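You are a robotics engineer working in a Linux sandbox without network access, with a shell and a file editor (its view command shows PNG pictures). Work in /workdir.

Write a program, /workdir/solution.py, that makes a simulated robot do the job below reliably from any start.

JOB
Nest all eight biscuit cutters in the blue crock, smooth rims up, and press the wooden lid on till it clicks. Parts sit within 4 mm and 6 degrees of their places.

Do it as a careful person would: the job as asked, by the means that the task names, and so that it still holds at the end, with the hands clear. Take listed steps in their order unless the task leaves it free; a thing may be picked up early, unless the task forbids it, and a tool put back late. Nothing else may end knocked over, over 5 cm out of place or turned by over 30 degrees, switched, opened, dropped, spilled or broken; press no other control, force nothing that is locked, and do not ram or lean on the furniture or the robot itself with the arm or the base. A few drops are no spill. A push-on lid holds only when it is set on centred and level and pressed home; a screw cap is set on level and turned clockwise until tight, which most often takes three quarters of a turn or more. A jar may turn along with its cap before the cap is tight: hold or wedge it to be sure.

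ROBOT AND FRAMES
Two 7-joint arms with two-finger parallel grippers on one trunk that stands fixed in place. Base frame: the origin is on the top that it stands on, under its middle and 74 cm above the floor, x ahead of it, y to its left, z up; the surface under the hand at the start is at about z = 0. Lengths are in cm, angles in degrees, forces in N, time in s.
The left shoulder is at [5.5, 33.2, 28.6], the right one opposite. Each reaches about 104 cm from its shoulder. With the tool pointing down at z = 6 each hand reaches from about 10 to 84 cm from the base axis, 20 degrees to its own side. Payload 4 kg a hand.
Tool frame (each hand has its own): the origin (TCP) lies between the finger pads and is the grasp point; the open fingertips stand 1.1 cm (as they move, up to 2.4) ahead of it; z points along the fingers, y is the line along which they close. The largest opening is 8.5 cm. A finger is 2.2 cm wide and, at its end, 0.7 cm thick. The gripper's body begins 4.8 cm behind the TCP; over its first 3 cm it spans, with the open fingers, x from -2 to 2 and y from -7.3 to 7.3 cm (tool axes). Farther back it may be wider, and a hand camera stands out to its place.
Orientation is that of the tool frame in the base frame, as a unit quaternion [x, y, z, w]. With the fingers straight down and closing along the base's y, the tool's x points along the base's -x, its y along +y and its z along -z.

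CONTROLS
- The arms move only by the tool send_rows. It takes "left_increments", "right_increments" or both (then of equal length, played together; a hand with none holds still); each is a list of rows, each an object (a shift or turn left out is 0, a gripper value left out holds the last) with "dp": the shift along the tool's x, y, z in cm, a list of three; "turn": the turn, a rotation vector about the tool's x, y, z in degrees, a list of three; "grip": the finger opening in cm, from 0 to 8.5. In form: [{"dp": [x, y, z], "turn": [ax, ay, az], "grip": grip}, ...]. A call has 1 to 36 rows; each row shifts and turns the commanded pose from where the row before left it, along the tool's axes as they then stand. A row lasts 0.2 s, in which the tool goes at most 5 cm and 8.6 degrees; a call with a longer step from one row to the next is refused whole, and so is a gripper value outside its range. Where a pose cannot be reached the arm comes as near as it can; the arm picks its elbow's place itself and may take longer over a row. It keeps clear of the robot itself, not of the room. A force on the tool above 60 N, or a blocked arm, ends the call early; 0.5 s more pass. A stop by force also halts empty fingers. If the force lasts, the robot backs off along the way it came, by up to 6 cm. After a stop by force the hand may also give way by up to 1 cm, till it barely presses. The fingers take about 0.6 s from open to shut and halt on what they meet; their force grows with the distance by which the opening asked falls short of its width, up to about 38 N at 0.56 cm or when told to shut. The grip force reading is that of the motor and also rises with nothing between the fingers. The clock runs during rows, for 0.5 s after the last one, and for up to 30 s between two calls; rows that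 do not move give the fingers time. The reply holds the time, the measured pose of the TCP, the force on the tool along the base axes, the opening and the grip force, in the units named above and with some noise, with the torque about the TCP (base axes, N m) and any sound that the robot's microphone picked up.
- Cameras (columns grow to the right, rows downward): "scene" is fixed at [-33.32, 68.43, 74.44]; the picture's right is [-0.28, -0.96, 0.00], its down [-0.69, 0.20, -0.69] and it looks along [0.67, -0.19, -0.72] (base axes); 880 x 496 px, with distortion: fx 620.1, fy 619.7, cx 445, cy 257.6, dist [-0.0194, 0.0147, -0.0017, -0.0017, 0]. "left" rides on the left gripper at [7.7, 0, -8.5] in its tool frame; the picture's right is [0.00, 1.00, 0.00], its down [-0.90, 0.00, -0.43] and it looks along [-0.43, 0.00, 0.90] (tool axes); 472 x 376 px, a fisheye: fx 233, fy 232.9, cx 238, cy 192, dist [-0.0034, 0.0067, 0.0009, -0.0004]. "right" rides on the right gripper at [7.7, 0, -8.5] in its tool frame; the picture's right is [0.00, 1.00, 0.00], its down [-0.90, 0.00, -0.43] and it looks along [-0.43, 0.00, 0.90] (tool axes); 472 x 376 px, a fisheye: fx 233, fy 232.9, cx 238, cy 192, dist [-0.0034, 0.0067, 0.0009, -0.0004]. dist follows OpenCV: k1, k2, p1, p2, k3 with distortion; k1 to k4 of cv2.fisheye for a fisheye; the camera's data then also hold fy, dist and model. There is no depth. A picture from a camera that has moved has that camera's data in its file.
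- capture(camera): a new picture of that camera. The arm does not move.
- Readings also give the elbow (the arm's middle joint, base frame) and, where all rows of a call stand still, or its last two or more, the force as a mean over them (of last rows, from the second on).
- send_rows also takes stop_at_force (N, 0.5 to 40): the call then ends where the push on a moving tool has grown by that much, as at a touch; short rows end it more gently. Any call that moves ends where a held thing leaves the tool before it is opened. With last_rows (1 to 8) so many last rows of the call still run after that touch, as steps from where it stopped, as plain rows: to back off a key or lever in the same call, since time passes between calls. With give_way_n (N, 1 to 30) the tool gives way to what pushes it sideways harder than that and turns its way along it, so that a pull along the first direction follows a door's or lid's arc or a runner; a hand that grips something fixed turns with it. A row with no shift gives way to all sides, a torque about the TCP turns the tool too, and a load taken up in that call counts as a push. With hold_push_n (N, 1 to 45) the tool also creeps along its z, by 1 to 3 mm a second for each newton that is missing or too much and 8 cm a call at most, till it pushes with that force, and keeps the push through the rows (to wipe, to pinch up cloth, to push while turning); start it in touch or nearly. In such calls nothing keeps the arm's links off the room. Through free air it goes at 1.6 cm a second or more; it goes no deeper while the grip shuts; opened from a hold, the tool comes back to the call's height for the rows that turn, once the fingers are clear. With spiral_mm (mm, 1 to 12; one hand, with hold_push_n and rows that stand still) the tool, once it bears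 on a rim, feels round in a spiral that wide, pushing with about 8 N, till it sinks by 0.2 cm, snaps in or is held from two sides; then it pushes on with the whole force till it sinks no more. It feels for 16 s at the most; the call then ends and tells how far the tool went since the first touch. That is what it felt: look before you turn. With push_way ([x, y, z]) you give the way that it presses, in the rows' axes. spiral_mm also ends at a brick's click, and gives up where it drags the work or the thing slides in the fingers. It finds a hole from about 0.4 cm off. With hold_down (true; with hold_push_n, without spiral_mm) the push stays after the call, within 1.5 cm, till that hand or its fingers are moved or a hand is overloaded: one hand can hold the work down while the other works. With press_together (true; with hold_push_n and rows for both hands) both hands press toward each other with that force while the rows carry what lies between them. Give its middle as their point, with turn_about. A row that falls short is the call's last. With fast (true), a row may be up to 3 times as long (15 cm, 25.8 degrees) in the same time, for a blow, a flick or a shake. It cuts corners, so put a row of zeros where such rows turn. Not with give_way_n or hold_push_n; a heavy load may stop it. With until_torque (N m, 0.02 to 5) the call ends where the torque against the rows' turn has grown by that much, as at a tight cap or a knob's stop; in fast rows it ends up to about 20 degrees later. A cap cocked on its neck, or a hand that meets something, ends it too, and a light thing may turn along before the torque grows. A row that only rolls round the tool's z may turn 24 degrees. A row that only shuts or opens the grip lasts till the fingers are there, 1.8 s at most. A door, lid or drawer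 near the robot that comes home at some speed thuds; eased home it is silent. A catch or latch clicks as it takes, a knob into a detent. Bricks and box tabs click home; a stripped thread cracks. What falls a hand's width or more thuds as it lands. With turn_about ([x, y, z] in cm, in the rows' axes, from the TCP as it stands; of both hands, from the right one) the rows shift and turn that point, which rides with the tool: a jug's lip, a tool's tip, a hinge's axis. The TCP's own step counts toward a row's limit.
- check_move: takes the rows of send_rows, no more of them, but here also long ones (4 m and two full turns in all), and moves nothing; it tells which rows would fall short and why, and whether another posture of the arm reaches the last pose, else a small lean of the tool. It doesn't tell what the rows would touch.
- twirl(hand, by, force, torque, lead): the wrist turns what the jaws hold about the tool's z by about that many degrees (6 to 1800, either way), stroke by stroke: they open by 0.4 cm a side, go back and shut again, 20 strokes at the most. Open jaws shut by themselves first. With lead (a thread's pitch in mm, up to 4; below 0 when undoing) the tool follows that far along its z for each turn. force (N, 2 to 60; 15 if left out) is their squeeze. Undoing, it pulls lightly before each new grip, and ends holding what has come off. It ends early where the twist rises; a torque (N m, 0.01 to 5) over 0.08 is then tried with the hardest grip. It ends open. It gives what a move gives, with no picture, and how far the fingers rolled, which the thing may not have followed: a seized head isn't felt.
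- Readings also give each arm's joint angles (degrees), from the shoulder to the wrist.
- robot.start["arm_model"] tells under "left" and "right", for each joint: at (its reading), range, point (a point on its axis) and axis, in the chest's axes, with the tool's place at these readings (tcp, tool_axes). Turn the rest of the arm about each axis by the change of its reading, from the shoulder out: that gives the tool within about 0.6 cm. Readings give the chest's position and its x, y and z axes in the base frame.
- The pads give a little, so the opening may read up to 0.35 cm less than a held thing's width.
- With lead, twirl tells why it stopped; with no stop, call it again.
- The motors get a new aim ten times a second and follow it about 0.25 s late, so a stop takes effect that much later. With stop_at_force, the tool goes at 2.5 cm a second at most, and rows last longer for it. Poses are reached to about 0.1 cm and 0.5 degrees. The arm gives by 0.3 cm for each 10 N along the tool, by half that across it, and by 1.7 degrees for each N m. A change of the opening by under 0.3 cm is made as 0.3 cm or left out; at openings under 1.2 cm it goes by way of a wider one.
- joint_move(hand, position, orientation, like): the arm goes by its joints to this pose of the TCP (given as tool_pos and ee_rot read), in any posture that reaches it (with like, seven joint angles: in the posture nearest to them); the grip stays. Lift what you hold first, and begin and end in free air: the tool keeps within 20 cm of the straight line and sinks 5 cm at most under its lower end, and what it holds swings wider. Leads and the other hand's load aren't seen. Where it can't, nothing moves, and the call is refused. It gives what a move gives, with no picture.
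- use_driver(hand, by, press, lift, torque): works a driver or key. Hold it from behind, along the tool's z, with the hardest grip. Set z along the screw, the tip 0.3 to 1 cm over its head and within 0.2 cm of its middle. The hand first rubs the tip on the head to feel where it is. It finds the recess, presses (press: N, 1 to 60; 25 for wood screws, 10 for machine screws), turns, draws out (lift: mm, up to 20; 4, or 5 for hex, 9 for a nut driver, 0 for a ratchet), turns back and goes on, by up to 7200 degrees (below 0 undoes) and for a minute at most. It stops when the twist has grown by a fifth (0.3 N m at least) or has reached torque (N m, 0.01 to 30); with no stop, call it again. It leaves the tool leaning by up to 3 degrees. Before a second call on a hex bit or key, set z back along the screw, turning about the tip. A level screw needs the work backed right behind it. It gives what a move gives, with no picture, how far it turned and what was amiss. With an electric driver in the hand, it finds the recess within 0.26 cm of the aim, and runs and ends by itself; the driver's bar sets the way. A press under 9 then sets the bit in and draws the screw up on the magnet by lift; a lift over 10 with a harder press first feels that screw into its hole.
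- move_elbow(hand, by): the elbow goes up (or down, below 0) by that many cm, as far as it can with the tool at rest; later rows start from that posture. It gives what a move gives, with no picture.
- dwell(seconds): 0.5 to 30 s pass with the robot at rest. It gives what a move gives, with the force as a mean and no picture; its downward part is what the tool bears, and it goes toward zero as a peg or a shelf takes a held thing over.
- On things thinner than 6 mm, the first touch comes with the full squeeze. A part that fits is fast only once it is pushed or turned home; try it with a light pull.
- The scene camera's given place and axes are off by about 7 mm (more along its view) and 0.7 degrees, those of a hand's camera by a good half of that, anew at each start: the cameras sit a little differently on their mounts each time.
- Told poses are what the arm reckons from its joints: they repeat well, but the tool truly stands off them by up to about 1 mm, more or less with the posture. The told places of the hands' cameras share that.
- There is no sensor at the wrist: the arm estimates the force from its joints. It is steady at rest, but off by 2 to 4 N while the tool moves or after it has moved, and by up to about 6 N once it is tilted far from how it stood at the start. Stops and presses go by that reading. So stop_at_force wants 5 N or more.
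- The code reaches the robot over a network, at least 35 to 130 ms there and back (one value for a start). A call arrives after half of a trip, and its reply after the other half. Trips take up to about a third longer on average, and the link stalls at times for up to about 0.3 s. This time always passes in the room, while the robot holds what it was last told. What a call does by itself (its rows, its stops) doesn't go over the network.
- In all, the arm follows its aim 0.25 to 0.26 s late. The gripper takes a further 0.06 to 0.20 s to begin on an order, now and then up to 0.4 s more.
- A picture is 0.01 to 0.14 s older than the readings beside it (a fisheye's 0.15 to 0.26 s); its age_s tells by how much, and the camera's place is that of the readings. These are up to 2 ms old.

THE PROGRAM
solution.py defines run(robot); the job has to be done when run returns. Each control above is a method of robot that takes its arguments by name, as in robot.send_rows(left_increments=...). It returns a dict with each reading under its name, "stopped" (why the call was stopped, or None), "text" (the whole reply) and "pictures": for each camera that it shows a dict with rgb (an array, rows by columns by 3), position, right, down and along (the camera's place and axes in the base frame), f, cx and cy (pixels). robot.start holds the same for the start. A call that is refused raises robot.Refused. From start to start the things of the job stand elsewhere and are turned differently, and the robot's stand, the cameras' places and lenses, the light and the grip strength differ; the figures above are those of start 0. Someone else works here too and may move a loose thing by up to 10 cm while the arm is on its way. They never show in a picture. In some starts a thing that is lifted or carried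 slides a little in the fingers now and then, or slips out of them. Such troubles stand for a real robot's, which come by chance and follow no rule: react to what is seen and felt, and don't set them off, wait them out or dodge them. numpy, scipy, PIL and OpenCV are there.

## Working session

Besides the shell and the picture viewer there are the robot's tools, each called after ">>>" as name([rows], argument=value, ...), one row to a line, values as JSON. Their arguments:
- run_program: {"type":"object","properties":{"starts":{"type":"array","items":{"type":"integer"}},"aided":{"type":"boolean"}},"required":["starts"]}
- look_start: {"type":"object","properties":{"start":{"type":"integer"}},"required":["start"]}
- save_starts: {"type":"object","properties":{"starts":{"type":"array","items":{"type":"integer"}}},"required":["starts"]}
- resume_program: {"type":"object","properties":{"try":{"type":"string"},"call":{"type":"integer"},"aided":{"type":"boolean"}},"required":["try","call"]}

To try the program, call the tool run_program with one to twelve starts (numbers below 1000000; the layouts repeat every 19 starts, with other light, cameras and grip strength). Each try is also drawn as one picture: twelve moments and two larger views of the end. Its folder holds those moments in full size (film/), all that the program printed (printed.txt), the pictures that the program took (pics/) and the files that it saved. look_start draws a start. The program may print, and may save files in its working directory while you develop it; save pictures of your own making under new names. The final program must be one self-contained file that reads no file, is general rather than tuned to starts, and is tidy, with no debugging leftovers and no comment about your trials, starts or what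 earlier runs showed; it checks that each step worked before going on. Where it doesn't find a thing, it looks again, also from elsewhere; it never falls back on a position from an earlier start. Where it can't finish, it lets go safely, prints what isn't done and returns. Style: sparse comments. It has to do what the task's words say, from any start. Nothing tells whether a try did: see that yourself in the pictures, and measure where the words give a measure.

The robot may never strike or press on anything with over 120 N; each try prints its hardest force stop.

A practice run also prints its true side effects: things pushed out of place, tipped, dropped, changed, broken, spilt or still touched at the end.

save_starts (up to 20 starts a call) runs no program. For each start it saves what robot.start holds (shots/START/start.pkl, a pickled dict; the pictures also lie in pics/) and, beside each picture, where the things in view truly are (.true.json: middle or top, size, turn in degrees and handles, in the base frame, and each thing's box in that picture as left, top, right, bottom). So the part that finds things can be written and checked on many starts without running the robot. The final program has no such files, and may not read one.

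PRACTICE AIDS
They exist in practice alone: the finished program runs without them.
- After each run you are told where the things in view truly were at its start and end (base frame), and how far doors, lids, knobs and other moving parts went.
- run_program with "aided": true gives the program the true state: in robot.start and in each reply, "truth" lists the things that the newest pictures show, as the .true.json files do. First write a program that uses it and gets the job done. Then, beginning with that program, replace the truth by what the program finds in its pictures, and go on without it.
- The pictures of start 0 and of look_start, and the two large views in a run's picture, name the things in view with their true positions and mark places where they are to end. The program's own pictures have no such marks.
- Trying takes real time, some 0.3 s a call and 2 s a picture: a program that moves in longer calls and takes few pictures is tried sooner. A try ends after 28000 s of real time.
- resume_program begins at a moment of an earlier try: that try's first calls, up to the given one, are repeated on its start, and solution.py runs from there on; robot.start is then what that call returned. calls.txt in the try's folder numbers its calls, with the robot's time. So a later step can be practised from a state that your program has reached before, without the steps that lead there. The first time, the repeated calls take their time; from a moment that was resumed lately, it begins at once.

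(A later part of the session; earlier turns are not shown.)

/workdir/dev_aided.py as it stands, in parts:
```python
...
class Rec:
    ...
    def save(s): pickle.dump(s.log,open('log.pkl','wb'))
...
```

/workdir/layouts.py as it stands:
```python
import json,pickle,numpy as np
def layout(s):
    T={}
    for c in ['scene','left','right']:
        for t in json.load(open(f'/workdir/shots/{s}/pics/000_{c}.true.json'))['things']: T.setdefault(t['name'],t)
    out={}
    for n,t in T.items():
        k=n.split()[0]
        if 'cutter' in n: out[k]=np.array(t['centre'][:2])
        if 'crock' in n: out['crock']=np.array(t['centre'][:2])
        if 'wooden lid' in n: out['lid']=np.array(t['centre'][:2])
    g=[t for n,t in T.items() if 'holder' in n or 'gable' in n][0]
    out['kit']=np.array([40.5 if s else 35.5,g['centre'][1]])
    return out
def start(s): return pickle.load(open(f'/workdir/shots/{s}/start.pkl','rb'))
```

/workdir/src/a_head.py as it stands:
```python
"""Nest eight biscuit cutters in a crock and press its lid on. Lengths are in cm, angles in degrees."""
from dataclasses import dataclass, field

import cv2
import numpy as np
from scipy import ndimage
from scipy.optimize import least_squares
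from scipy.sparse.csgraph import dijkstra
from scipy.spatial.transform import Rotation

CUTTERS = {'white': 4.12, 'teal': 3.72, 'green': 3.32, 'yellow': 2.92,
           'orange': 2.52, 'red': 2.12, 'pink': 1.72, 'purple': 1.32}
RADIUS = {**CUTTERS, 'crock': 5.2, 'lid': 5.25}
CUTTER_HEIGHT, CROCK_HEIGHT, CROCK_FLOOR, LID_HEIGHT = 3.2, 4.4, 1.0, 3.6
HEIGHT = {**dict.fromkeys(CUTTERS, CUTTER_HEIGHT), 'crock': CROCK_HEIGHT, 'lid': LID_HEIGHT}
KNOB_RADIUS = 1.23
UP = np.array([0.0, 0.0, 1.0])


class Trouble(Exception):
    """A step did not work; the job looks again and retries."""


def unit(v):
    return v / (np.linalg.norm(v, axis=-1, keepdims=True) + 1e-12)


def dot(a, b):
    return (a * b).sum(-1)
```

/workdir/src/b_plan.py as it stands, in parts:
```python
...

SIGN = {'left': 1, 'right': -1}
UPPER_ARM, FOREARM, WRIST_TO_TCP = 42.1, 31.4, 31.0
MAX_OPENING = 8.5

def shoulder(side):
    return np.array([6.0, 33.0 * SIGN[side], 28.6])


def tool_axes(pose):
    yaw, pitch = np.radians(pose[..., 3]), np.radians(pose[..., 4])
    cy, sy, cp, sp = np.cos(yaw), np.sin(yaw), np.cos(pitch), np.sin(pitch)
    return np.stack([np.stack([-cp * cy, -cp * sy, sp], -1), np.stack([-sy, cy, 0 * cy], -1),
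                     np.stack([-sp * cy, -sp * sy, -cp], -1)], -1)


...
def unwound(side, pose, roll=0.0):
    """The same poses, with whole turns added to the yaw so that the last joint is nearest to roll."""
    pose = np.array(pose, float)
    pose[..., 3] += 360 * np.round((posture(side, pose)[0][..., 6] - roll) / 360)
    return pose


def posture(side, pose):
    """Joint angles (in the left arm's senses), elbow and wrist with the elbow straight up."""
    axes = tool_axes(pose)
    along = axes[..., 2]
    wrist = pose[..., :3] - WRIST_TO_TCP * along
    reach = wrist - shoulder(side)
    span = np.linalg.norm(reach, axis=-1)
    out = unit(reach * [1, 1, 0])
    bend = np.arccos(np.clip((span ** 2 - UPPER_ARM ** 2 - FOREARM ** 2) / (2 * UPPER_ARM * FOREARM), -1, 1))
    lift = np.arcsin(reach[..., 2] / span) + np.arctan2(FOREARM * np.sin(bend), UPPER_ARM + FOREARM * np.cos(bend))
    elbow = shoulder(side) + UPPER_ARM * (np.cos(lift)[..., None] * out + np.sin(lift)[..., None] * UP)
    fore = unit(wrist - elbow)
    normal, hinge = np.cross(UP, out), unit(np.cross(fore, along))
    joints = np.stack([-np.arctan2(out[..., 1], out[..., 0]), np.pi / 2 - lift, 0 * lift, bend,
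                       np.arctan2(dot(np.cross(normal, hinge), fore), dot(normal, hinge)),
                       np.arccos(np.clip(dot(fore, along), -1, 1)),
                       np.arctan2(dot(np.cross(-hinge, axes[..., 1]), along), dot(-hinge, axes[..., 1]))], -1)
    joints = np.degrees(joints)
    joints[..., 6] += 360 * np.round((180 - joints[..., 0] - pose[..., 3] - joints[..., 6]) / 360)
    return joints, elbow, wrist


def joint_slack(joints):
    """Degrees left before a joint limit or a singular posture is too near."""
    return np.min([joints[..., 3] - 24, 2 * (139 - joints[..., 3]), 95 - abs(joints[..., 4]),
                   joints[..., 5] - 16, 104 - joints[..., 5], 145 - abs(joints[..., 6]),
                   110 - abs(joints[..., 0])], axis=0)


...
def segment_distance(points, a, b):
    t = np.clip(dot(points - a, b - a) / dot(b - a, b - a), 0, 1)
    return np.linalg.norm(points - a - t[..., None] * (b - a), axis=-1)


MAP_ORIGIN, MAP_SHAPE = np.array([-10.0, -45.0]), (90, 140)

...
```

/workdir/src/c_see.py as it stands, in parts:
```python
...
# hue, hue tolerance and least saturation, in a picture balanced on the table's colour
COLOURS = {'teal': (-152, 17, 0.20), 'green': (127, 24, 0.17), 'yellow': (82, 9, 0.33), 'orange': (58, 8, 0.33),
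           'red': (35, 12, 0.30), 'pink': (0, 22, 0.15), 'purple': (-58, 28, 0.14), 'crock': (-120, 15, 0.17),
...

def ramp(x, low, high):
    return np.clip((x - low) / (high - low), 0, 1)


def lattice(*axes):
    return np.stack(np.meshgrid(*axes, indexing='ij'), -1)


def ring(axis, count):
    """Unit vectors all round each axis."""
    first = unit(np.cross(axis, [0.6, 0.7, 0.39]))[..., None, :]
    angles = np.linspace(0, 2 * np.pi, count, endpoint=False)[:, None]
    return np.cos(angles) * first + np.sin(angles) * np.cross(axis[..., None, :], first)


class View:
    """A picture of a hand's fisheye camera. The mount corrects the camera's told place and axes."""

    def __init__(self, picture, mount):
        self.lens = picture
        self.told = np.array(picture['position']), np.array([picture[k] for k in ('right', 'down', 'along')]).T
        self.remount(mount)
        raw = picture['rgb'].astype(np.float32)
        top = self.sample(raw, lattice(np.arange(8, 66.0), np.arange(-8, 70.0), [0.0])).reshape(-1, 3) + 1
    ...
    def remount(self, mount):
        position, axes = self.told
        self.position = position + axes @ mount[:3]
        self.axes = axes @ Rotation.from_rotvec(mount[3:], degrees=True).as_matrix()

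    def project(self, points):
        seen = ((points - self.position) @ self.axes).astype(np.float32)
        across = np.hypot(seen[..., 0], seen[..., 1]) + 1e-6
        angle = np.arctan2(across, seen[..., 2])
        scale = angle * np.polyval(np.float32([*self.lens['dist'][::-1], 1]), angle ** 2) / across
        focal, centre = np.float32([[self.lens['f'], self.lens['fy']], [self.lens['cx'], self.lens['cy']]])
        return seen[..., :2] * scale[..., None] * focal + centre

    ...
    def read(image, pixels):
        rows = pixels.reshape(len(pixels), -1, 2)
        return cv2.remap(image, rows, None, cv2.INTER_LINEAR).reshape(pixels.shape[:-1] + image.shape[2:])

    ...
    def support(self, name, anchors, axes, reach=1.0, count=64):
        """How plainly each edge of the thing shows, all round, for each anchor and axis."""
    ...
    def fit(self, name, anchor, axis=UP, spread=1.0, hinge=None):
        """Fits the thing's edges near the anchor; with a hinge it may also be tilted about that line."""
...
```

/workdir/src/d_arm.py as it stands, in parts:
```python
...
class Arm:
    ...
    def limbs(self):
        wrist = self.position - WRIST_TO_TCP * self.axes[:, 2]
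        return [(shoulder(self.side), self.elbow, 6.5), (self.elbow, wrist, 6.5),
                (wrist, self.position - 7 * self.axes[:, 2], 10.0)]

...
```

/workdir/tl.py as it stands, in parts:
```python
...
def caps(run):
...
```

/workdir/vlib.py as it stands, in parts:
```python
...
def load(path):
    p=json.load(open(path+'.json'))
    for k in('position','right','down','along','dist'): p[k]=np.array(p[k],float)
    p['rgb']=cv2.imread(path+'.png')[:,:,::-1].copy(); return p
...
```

View /workdir/v/a.png

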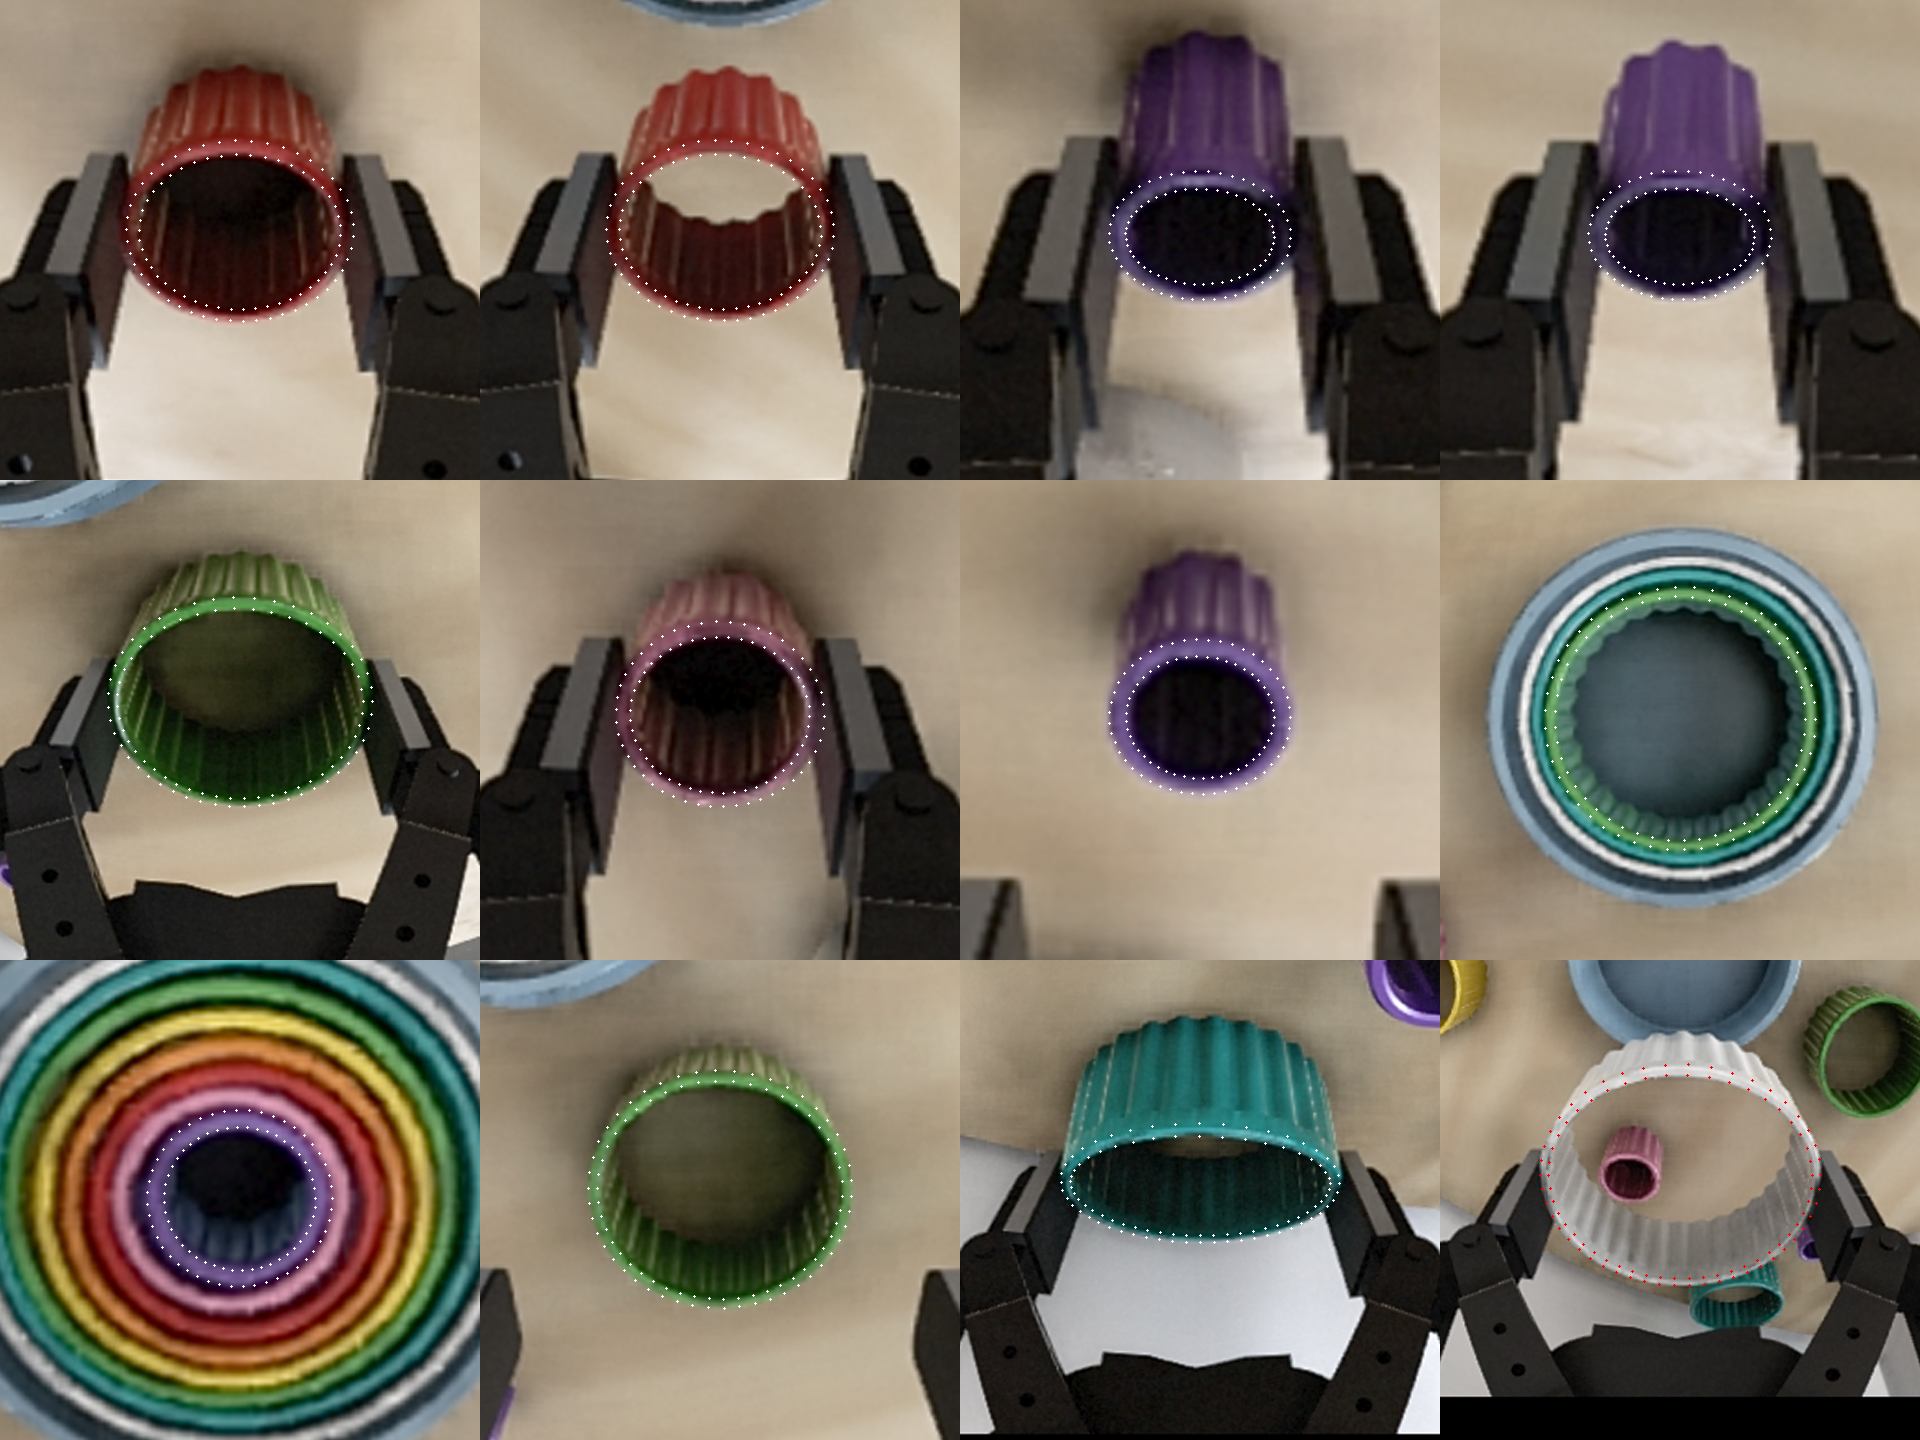

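```bash
cd /workdir && cp -r src src_old && python3 - <<'EOF'
from layouts import *
for s in range(19): print(s,start(s)['pictures']['scene']['position'],end='; ')
EOF
python3 - <<'EOF'
import re
s=open('/workdir/src/b_plan.py').read()
s=s.replace('''def joint_slack(joints):
    """Degrees left before a joint limit or a singular posture is too near."""
    return np.min([joints[..., 3] - 24, 2 * (139 - joints[..., 3]), 95 - abs(joints[..., 4]),
                   joints[..., 5] - 16, 104 - joints[..., 5], 145 - abs(joints[..., 6]),
                   110 - abs(joints[..., 0])], axis=0)
''','''def forward(side, joints):
    """Tool axes, TCP, wrist and elbow at these joint angles."""
    upper = Rotation.from_euler('ZY', joints[..., :2] * [-1, 1], degrees=True)
    fore = upper * Rotation.from_euler('ZY', joints[..., 2:4], degrees=True)
    axes = (fore * Rotation.from_euler('ZYZ', joints[..., 4:] + [0, 0, 180], degrees=True)).as_matrix()
    elbow = shoulder(side) + UPPER_ARM * upper.apply(UP)
    wrist = elbow + FOREARM * fore.apply(UP)
    return axes, wrist + WRIST_TO_TCP * axes[..., 2], wrist, elbow


def joint_slack(joints):
    """Degrees left before a joint limit or a singular posture is too near."""
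    return np.min([joints[..., 3] - 22, 2 * (140 - joints[..., 3]), 110 - abs(joints[..., 4]),
                   joints[..., 5] - 16, 109 - joints[..., 5], 163 - abs(joints[..., 6]),
                   130 - abs(joints[..., 0])], axis=0)
''')
s=s.replace("def posture(side, pose):\n    \"\"\"Joint angles (in the left arm's senses), elbow and wrist with the elbow straight up.\"\"\"","def posture(side, pose):\n    \"\"\"Joint angles, in the left arm's senses, with the elbow straight up.\"\"\"")
s=s.replace("    return joints, elbow, wrist\n","    return joints\n").replace("posture(side, pose)[0][..., 6]","posture(side, pose)[..., 6]")
i=s.index("MAP_ORIGIN, MAP_SHAPE")
s=s[:i]+'''MAP_X, MAP_Y = np.arange(-10.0, 90), np.arange(-50.0, 100)


@dataclass
class Room:
    """What the arms have to keep clear of."""
    far_wall: float
    left_wall: float
    clutter: np.ndarray
    cylinders: dict
    limbs: dict

    def clutter_height(self, points):
        cell = np.round(points[..., :2] - [MAP_X[0], MAP_Y[0]]).astype(int).clip(0, np.array(self.clutter.shape) - 1)
        return self.clutter[cell[..., 0], cell[..., 1]]

    def clearance(self, side, joints, balls, skip=()):
        axes, tcp, wrist, elbow = forward(side, joints)
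        hand = tcp[:, None] + balls[:, :3] @ axes.transpose(0, 2, 1)
        share = np.linspace(0, 0.8, 5)[None, :, None]
        points = np.concatenate([hand, elbow[:, None] * (1 - share) + wrist[:, None] * share,
                                 elbow[:, None] * (1 - share[:, 1:4]) + shoulder(side) * share[:, 1:4]], 1)
        radii = np.concatenate([balls[:, 3], [7.5, 6.5, 5.5, 5, 5, 6, 5.5, 5.5]])
        gaps = np.minimum(self.far_wall - points[..., 0], self.left_wall - points[..., 1])
        gaps = np.minimum(gaps, points[..., 2] - self.clutter_height(points) + 0.5)
        for a, b, r in self.limbs.get(OTHER[side], ()):
            gaps = np.minimum(gaps, segment_distance(points, a, b) - r)
        near = np.min([np.linalg.norm(hand - shoulder(s), axis=-1) - 7.5 for s in SIGN], 0)
        stand = [(0, 0, 8.0, 11.0), (0, 0, 4.0, 200.0)] + [(*shoulder(s)[:2], 5.0, 36.0) for s in SIGN]
        for x, y, r, top in stand + [c for name, c in self.cylinders.items() if name not in skip]:
            near = np.minimum(near, np.maximum(np.hypot(hand[..., 0] - x, hand[..., 1] - y) - r, hand[..., 2] - top))
        return np.minimum((gaps - radii).min(1), (near - balls[:, 3]).min(1))

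    def strain(self, side, stages, balls, skip=()):
        """How awkward each candidate is over all its stages; infinite where it won't do."""
        joints = [posture(side, poses) for poses in stages]
        slack = np.min([joint_slack(q) for q in joints], 0)
        strain = np.full(len(slack), np.inf)
        able = np.flatnonzero(slack > 0)
        if len(able):
            gap = np.min([self.clearance(side, q[able], balls, skip) for q in joints], 0)
            strain[able] = 20 * np.maximum(2.5 - gap, 0) ** 2 + 0.1 * np.maximum(15 - slack[able], 0) ** 2
            strain[able[gap < 0.4]] = np.inf
        return strain

    def route(self, side, start, start_pose, goal_pose, balls):
        """Poses along a clear way through joint space, found on a random road map."""
        weights = np.array([0.8, 0.8, 0.4, 0.6, 0.3, 0.5, 0.15])
        ends = np.array([start, posture(side, goal_pose)])
        gap, slack = self.clearance(side, ends, balls), joint_slack(ends)

        def free(joints):
            from_ends = np.linalg.norm((joints[:, None] - ends) * weights, axis=-1)
            return ((self.clearance(side, joints, balls) >= np.minimum(1.2, (gap - 0.15 + 0.04 * from_ends).min(1)))
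                    & (joint_slack(joints) >= min(0, slack.min()) - 2))

        def edge_free(a, b):
            return free(np.linspace(a, b, int(np.linalg.norm((b - a) * weights)) + 2)).all()

        if edge_free(*ends):
            return [goal_pose]
        rng = np.random.default_rng(0)
        for spread in (0.5, 1.0, 2.0):
            share = rng.uniform(-0.2, 1.2, (1500, 1)).clip(0, 1)
            share = np.where(rng.random((1500, 5)) < 0.5, share, rng.random((1500, 5)).round())
            poses = start_pose + share * (goal_pose - start_pose) + rng.normal(size=(1500, 5)) * spread * [9, 9, 5, 35, 12]
            poses[:, 2] = np.maximum(poses[:, 2], min(start_pose[2], goal_pose[2]))
            poses[:, 4] = poses[:, 4].clip(min(start_pose[4], goal_pose[4], -25), max(start_pose[4], goal_pose[4], 30))
            poses = np.vstack([start_pose, goal_pose, poses[free(posture(side, poses))][:130]])
            nodes = np.vstack([start, posture(side, poses[1:])])
            lengths = np.linalg.norm((nodes[:, None] - nodes) * weights, axis=-1) + 8
            passed = set()
            for _ in range(400):
                cost, before = dijkstra(lengths ** 1.1, indices=1, return_predecessors=True)
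                if not np.isfinite(cost[0]):
                    break
                way = [0]
                while way[-1] != 1:
                    way.append(before[way[-1]])
                for i, j in zip(way, way[1:]):
                    if (i, j) not in passed and not edge_free(nodes[i], nodes[j]):
                        lengths[i, j] = lengths[j, i] = 0
                        break
                    passed.add((i, j))
                else:
                    return list(poses[way[1:]])
        raise Trouble(f'no clear way for the {side} arm')
'''
s=s.replace("SIGN = {'left': 1, 'right': -1}\n","SIGN = {'left': 1, 'right': -1}\nOTHER = {'left': 'right', 'right': 'left'}\n")
open('/workdir/src/b_plan.py','w').write(s)
s=open('/workdir/src/a_head.py').read()
s=s.replace("from dataclasses import dataclass, field","from dataclasses import dataclass")
s=s.rstrip()+'''


def ramp(x, low, high):
    return np.clip((x - low) / (high - low), 0, 1)


def lattice(*axes):
    return np.stack(np.meshgrid(*axes, indexing='ij'), -1)


def ring(axis, count):
    """Unit vectors all round each axis."""
    first = unit(np.cross(axis, [0.6, 0.7, 0.39]))[..., None, :]
    angles = np.linspace(0, 2 * np.pi, count, endpoint=False)[:, None]
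    return np.cos(angles) * first + np.sin(angles) * np.cross(axis[..., None, :], first)


def apart(a, b):
    """Distance in plan."""
    return np.linalg.norm(a[..., :2] - b[..., :2], axis=-1)

'''
open('/workdir/src/a_head.py','w').write(s)
s=open('/workdir/src/c_see.py').read()
i=s.index("def ramp"); j=s.index("class View")
s=s[:i]+s[j:]
open('/workdir/src/c_see.py','w').write(s)
EOF
python3 - <<'EOF'
exec(open('/workdir/src/a_head.py').read()+open('/workdir/src/b_plan.py').read())
from layouts import *
np.set_printoptions(precision=2,suppress=True,linewidth=200)
print()
for s in (0,5,8):
  st=start(s)
  for h in SIGN:
    q=np.array(st[h+'_joint angles']); q[::2]*=SIGN[h]
    ax,tcp,w,e=forward(h,q); print(tcp-st[h+'_tool_pos'],e-st[h+'_elbow'],Rotation.from_matrix(ax.T@Rotation.from_quat(st[h+'_ee_rot']).as_matrix()).as_rotvec(degrees=True))
p=np.array([30,20,9,200,-25.]); ax,tcp,w,e=forward('right',posture('right',p)); print(tcp,abs(ax-tool_axes(p)).max())
EOF
```

```text
0 [-33.32  68.43  74.44]; 1 [ 42.25 -49.58  57.65]; 2 [ 52.28 -71.27  76.76]; 3 [ 43.03 -70.98 102.58]; 4 [ 57.24 -50.46  64.09]; 5 [ 36.82 -44.47  77.32]; 6 [ 56.12 -85.46  83.89]; 7 [ 47.64 -38.99  78.22]; 8 [ 60.25 -21.25  75.92]; 9 [ 26.84 -65.79 104.62]; 10 [ 29.32 -36.03  81.68]; 11 [ 25.81 -49.1   70.07]; 12 [ 56.14 -57.45 106.22]; 13 [59.34 -9.89 80.23]; 14 [  43.43 -101.06  123.63]; 15 [  58.29 -103.81   99.74]; 16 [ 52.95 -42.22  80.91]; 17 [  61.26 -100.8   123.92]; 18 [ 59.03 -13.28  82.51]; 
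[-0.14 -0.08  0.02] [ 0.56 -0.24  0.  ] [ 0.06  0.04 -0.13]
[ 0.13 -0.1  -0.02] [-0.38  0.43  0.05] [ 0.04 -0.01 -0.07]
[0.42 1.07 0.47] [0.78 0.64 0.31] [-0.04  0.01 -0.04]
[ 0.12 -0.1   0.03] [-0.45  0.37  0.03] [ 0.11  0.02 -0.  ]
[-1.02 -0.06  0.29] [-0.65 -0.62  0.18] [-0.04 -0.04 -0.04]
[ 0.05 -0.2   0.06] [-0.49  0.23  0.05] [ 0.09 -0.   -0.02]
[30. 20.  9.] 8.743006318923108e-15
```

```bash
cd /workdir && python3 - <<'EOF'
s=open('/workdir/src/b_plan.py').read()
s=s.replace("""    elbow = shoulder(side) + UPPER_ARM * upper.apply(UP)
    wrist = elbow + FOREARM * fore.apply(UP)
""","""    elbow = shoulder(side) + upper.apply([0, -ELBOW_OFFSET, UPPER_ARM])
    wrist = elbow + fore.apply([0, ELBOW_OFFSET, FOREARM])
""").replace("UPPER_ARM, FOREARM, WRIST_TO_TCP = 42.1, 31.4, 31.0","UPPER_ARM, FOREARM, WRIST_TO_TCP, ELBOW_OFFSET = 42.1, 31.4, 31.0, 1.2")
open('/workdir/src/b_plan.py','w').write(s)
s=open('/workdir/src/c_see.py').read()
i=s.index("COLOURS = "); j=s.index("class View")
s=s[:i]+'''COLOURS = {'teal': (-148, 17, 0.20), 'green': (138, 34, 0.17), 'yellow': (84, 11, 0.33), 'orange': (56, 10, 0.33),
           'red': (31, 15, 0.30), 'pink': (-2, 22, 0.15), 'purple': (-66, 30, 0.14), 'crock': (-120, 15, 0.17),
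           'lid': (50, 14, 0.22)}
BEAD = 0.12
ANCHOR_HEIGHT = {**dict.fromkeys(CUTTERS, CUTTER_HEIGHT - 0.08), 'crock': 3.6, 'lid': 1.2}
# radius, height on the camera's side, height on the far side, half width (0 for an outline), outward or inward
EDGES = {name: [(r - BEAD, 0, 0, BEAD, 1), (r - BEAD, 0, 0, BEAD, -1), (r - 0.05, -ANCHOR_HEIGHT[name], 0, 0, 1)]
         for name, r in CUTTERS.items()}
EDGES['crock'] = [(5.2, -2.2, 0, 0, 1)]
EDGES['lid'] = [(5.25, -1.2, 0, 0, 1)]


'''+s[j:]
open('/workdir/src/c_see.py','w').write(s)
EOF
python3 - <<'EOF'
exec(open('/workdir/src/a_head.py').read()+open('/workdir/src/b_plan.py').read())
from layouts import *
np.set_printoptions(precision=2,suppress=True,linewidth=200)
for s in (0,5,8):
  st=start(s)
  for h in SIGN:
    q=np.array(st[h+'_joint angles']); q[::2]*=SIGN[h]
    ax,tcp,w,e=forward(h,q); print(tcp-st[h+'_tool_pos'],e-st[h+'_elbow'])
EOF
cat > t7.py <<'EOF'
from tl import *
C=caps('005_start5')
# mount from truth, cutters only
obs=[]
for c in C:
    v=c['v']=View(c['pic'],np.array([.19,.22,.18,0,0,0]))
    for n,a in c['T'].items():
        uv=v.project(a)
        if not(20<uv[0]<450 and 20<uv[1]<280): continue
        if c['tag']!='survey' and not(n in c['tag'] or n=='crock' and c['tag'].split()[0] in('look','check') and c['tag']!='check lid'): continue
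        b,ax,s=v.fit(n,a); obs.append((c,n,a,(b-v.position)@v.axes,s))
def res(m):
    out=[]
    for c,n,a,b,s in obs:
        if n in CUTTERS: v=c['v']; v.remount(m); out.append(233*(unit((a-v.position)@v.axes)-unit(b)))
    return np.concatenate(out+[m/[.5,.5,.5,.5,.5,.5]])
m=least_squares(res,np.zeros(6),loss='soft_l1').x; print(m); np.save('v/m5.npy',m)
for c,n,a,b,s in obs:
    v=c['v']; v.remount(m); q=(a-v.position)@v.axes; d=np.linalg.norm(q)
    print(f"{c['tag']:14s}{n:8s}",(unit(b)*d-q)[:2],'%.2f'%(np.linalg.norm(b)-d),'d %.0f'%d,s.mean(0))
EOF
python3 t7.py
```

```text
[-0.17 -0.17  0.03] [ 1.68 -0.68  0.  ]
[ 0.13 -0.1  -0.02] [ 0.49 -0.4   0.05]
[0.94 2.18 0.97] [1.95 0.88 0.31]
[ 0.12 -0.09  0.03] [ 0.49 -0.38  0.03]
[-1.95 -0.17  0.56] [-1.01 -1.77  0.18]
[ 0.11 -0.14  0.03] [ 0.44 -0.53  0.05]
[ 0.15  0.1   0.13 -0.51  0.17 -0.22]
survey        crock    [-0.14 -0.08] 0.37 d 26 [0.58]
survey        white    [-0.19  0.1 ] -0.29 d 32 [0.68 0.77 0.48]
survey        green    [-0.11 -0.05] 0.24 d 26 [0.6  0.65 0.56]
survey        yellow   [-0.07 -0.08] 0.73 d 33 [0.66 0.76 0.61]
survey        orange   [-0.06  0.03] 0.78 d 28 [0.65 0.76 0.57]
survey        red      [-0.05  0.02] 0.86 d 33 [0.66 0.75 0.76]
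survey        pink     [-0.05  0.08] 1.25 d 30 [0.66 0.77 0.57]
survey        lid      [-0.12 -0.04] 0.08 d 36 [0.56]
survey        crock    [-0.01 -0.03] 0.39 d 26 [0.52]
survey        white    [0.08 0.11] -0.13 d 27 [0.76 0.8  0.46]
survey        teal     [0.05 0.  ] 0.72 d 40 [0.65 0.67 0.68]
survey        green    [0.02 0.09] 0.47 d 31 [0.67 0.67 0.63]
survey        orange   [-0.05  0.01] 1.14 d 31 [0.67 0.74 0.39]
survey        pink     [ 0.1  -0.01] 1.59 d 30 [0.67 0.77 0.57]
survey        purple   [0.07 0.08] 1.90 d 36 [0.65 0.72 0.74]
survey        lid      [-0.01  0.03] 0.18 d 35 [0.62]
survey        crock    [-0.08  0.3 ] 1.36 d 28 [0.59]
survey        white    [ 0.01 -0.11] -0.10 d 27 [0.75 0.8  0.7 ]
survey        green    [ 0.05 -0.07] 0.53 d 33 [0.62 0.67 0.68]
survey        yellow   [-0.04 -0.16] 0.77 d 33 [0.62 0.77 0.59]
survey        orange   [-0.02 -0.1 ] 0.75 d 27 [0.66 0.77 0.63]
survey        red      [ 0.01 -0.05] 0.80 d 33 [0.72 0.77 0.78]
survey        pink     [-0.06 -0.11] 2.84 d 37 [0.67 0.76 0.64]
hover white   white    [ 0.  -0.1] -0.14 d 16 [0.76 0.79 0.57]
grasp white   white    [-0.03 -0.07] -0.14 d 11 [0.58 0.63 0.39]
look white    crock    [ 0.01 -0.08] 0.51 d 16 [0.51]
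look white    white    [-0.03  0.02] -0.07 d 11 [0.57 0.52 0.66]
entry white   white    [-0.01 -0.11] -0.10 d 11 [0.53 0.6  0.61]
check white   crock    [0.   0.01] 0.72 d 16 [0.63]
check white   white    [-0.03 -0.1 ] -0.02 d 16 [0.84 0.8  0.78]
hover teal    teal     [-0.03 -0.02] -0.06 d 15 [0.62 0.66 0.59]
grasp teal    teal     [-0.07  0.01] -0.04 d 12 [0.5  0.59 0.6 ]
look teal     crock    [0.02 0.06] 0.62 d 16 [0.53]
look teal     teal     [-0.03 -0.01] 0.03 d 12 [0.49 0.52 0.61]
entry teal    teal     [-0.03  0.04] 0.03 d 12 [0.47 0.53 0.52]
check teal    crock    [0.04 0.07] 0.52 d 16 [0.56]
check teal    teal     [ 0.05 -0.04] -0.73 d 16 [0.79 0.58 0.54]
hover green   green    [ 0.07 -0.02] -0.06 d 16 [0.54 0.68 0.42]
grasp green   green    [-0.03 -0.02] -0.05 d 12 [0.53 0.54 0.45]
look green    crock    [-0.  0.] 0.81 d 16 [0.58]
look green    green    [ 0.05 -0.02] -0.02 d 12 [0.51 0.49 0.54]
entry green   green    [-0.02 -0.01] -0.10 d 12 [0.48 0.55 0.51]
check green   crock    [-0.01  0.04] 0.76 d 16 [0.61]
check green   green    [ 0.08 -0.06] -0.13 d 16 [0.66 0.64 0.32]
hover yellow  yellow   [0.02 0.05] -0.11 d 17 [0.67 0.8  0.55]
grasp yellow  yellow   [ 0.05 -0.01] -0.06 d 12 [0.55 0.66 0.43]
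look yellow   crock    [ 0.02 -0.04] 0.51 d 16 [0.55]
look yellow   yellow   [ 0.02 -0.08] -0.14 d 12 [0.47 0.56 0.45]
entry yellow  yellow   [-0.01 -0.01] -0.03 d 12 [0.5  0.65 0.57]
check yellow  crock    [0.   0.01] 0.50 d 16 [0.56]
check yellow  yellow   [-0.01  0.03] -0.12 d 16 [0.8  0.75 0.79]
hover orange  orange   [-0.02  0.02] 0.41 d 17 [0.56 0.71 0.5 ]
grasp orange  orange   [0.08 0.04] 0.13 d 12 [0.49 0.63 0.37]
look orange   crock    [-0.06  0.02] 0.75 d 16 [0.55]
look orange   orange   [0.05 0.06] 0.09 d 12 [0.47 0.48 0.57]
entry orange  orange   [0.01 0.02] 0.21 d 12 [0.47 0.6  0.31]
check orange  crock    [-0.06  0.04] 0.69 d 16 [0.54]
check orange  orange   [ 0.07 -0.  ] -0.00 d 16 [0.68 0.68 0.52]
hover red     red      [0.02 0.06] -0.02 d 17 [0.63 0.72 0.56]
grasp red     red      [-0.01  0.  ] 0.05 d 12 [0.5  0.55 0.49]
look red      crock    [-0.03  0.  ] 0.83 d 16 [0.56]
look red      red      [-0.02  0.01] 0.02 d 12 [0.46 0.54 0.61]
entry red     red      [ 0.03 -0.01] 0.05 d 12 [0.49 0.54 0.4 ]
check red     crock    [-0.06  0.03] 0.74 d 16 [0.54]
check red     red      [-0.01 -0.06] -1.16 d 16 [0.7  0.48 0.67]
hover pink    pink     [0.05 0.05] -0.02 d 17 [0.59 0.8  0.35]
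grasp pink    pink     [0.08 0.03] -0.08 d 12 [0.37 0.59 0.17]
look pink     crock    [-0.03  0.03] 0.47 d 16 [0.53]
look pink     pink     [-0.    0.08] 0.08 d 12 [0.48 0.55 0.42]
entry pink    pink     [ 0.01 -0.  ] -0.08 d 12 [0.45 0.6  0.3 ]
check pink    crock    [-0.05  0.01] 0.47 d 16 [0.52]
check pink    pink     [-0.02  0.04] -0.25 d 16 [0.71 0.74 0.45]
hover purple  purple   [0.01 0.03] 0.06 d 16 [0.68 0.74 0.67]
grasp purple  purple   [-0.01 -0.  ] 0.09 d 12 [0.45 0.51 0.53]
look purple   crock    [-0.06 -0.12] 0.55 d 16 [0.49]
look purple   purple   [-0.01 -0.  ] 0.13 d 12 [0.46 0.46 0.66]
entry purple  purple   [-0.01  0.08] -0.04 d 12 [0.44 0.51 0.43]
check purple  crock    [-0.03 -0.01] 0.33 d 16 [0.48]
check purple  purple   [-0.06  0.06] 0.26 d 16 [0.64 0.67 0.58]
hover lid     lid      [0.07 0.02] -0.08 d 19 [0.38]
grasp lid     lid      [0.08 0.04] -0.06 d 14 [0.3]
look lid      crock    [-0.05 -0.02] 0.86 d 16 [0.42]
look lid      lid      [0.03 0.03] -0.06 d 14 [0.36]
entry lid     lid      [0.08 0.03] -0.05 d 14 [0.34]
check lid     lid      [ 0.07 -0.05] 0.06 d 13 [0.7]
```

```bash
cd /workdir && sed -i 's/\[0, -ELBOW_OFFSET, UPPER_ARM\]/[0, ELBOW_OFFSET, UPPER_ARM]/; s/\[0, ELBOW_OFFSET, FOREARM\]/[0, -ELBOW_OFFSET, FOREARM]/' src/b_plan.py && cat > t8.py <<'EOF'
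from tl import *
C=caps('005_start5'); m=np.load('v/m5.npy')
V=[(View(c['pic'],m),c) for c in C if c['tag'].split()[0] in('survey','hover','check','look','grasp') and 'lid' not in c['tag'][-3:] or c['tag'] in('hover lid','grasp lid')]
for n,z0 in(('crock',3.6),('lid',1.2)):
    W=[(v,c['T'][n]) for v,c in V if n in c['T']]; print(n,len(W))
    best=[]
    for r in np.arange(4.9,5.4,.05):
      for far in np.arange(-1,.9,.15):
        for near in np.arange(-3.6 if n=='crock' else -1.5,0,.3):
            EDGES[n]=[(r,near,far,0,1)]
            best.append((np.mean([v.support(n,a[None],UP).mean() for v,a in W]),r,near+z0,far+z0))
    print(np.array(sorted(best)[::-1][:6]))
EOF
python3 t8.py
```

```text
crock 37
[[0.29 5.1  3.   3.5 ]
 [0.29 5.05 3.   3.65]
 [0.29 5.05 2.7  3.65]
 [0.29 5.15 3.   3.35]
 [0.28 5.1  2.7  3.5 ]
 [0.28 5.15 3.   3.2 ]]
lid 37
[[0.26 5.25 0.   1.25]
 [0.26 5.2  0.   1.25]
 [0.25 5.2  0.   1.4 ]
 [0.25 5.15 0.   1.4 ]
 [0.24 5.25 0.   1.4 ]
 [0.24 5.3  0.3  1.25]]
```

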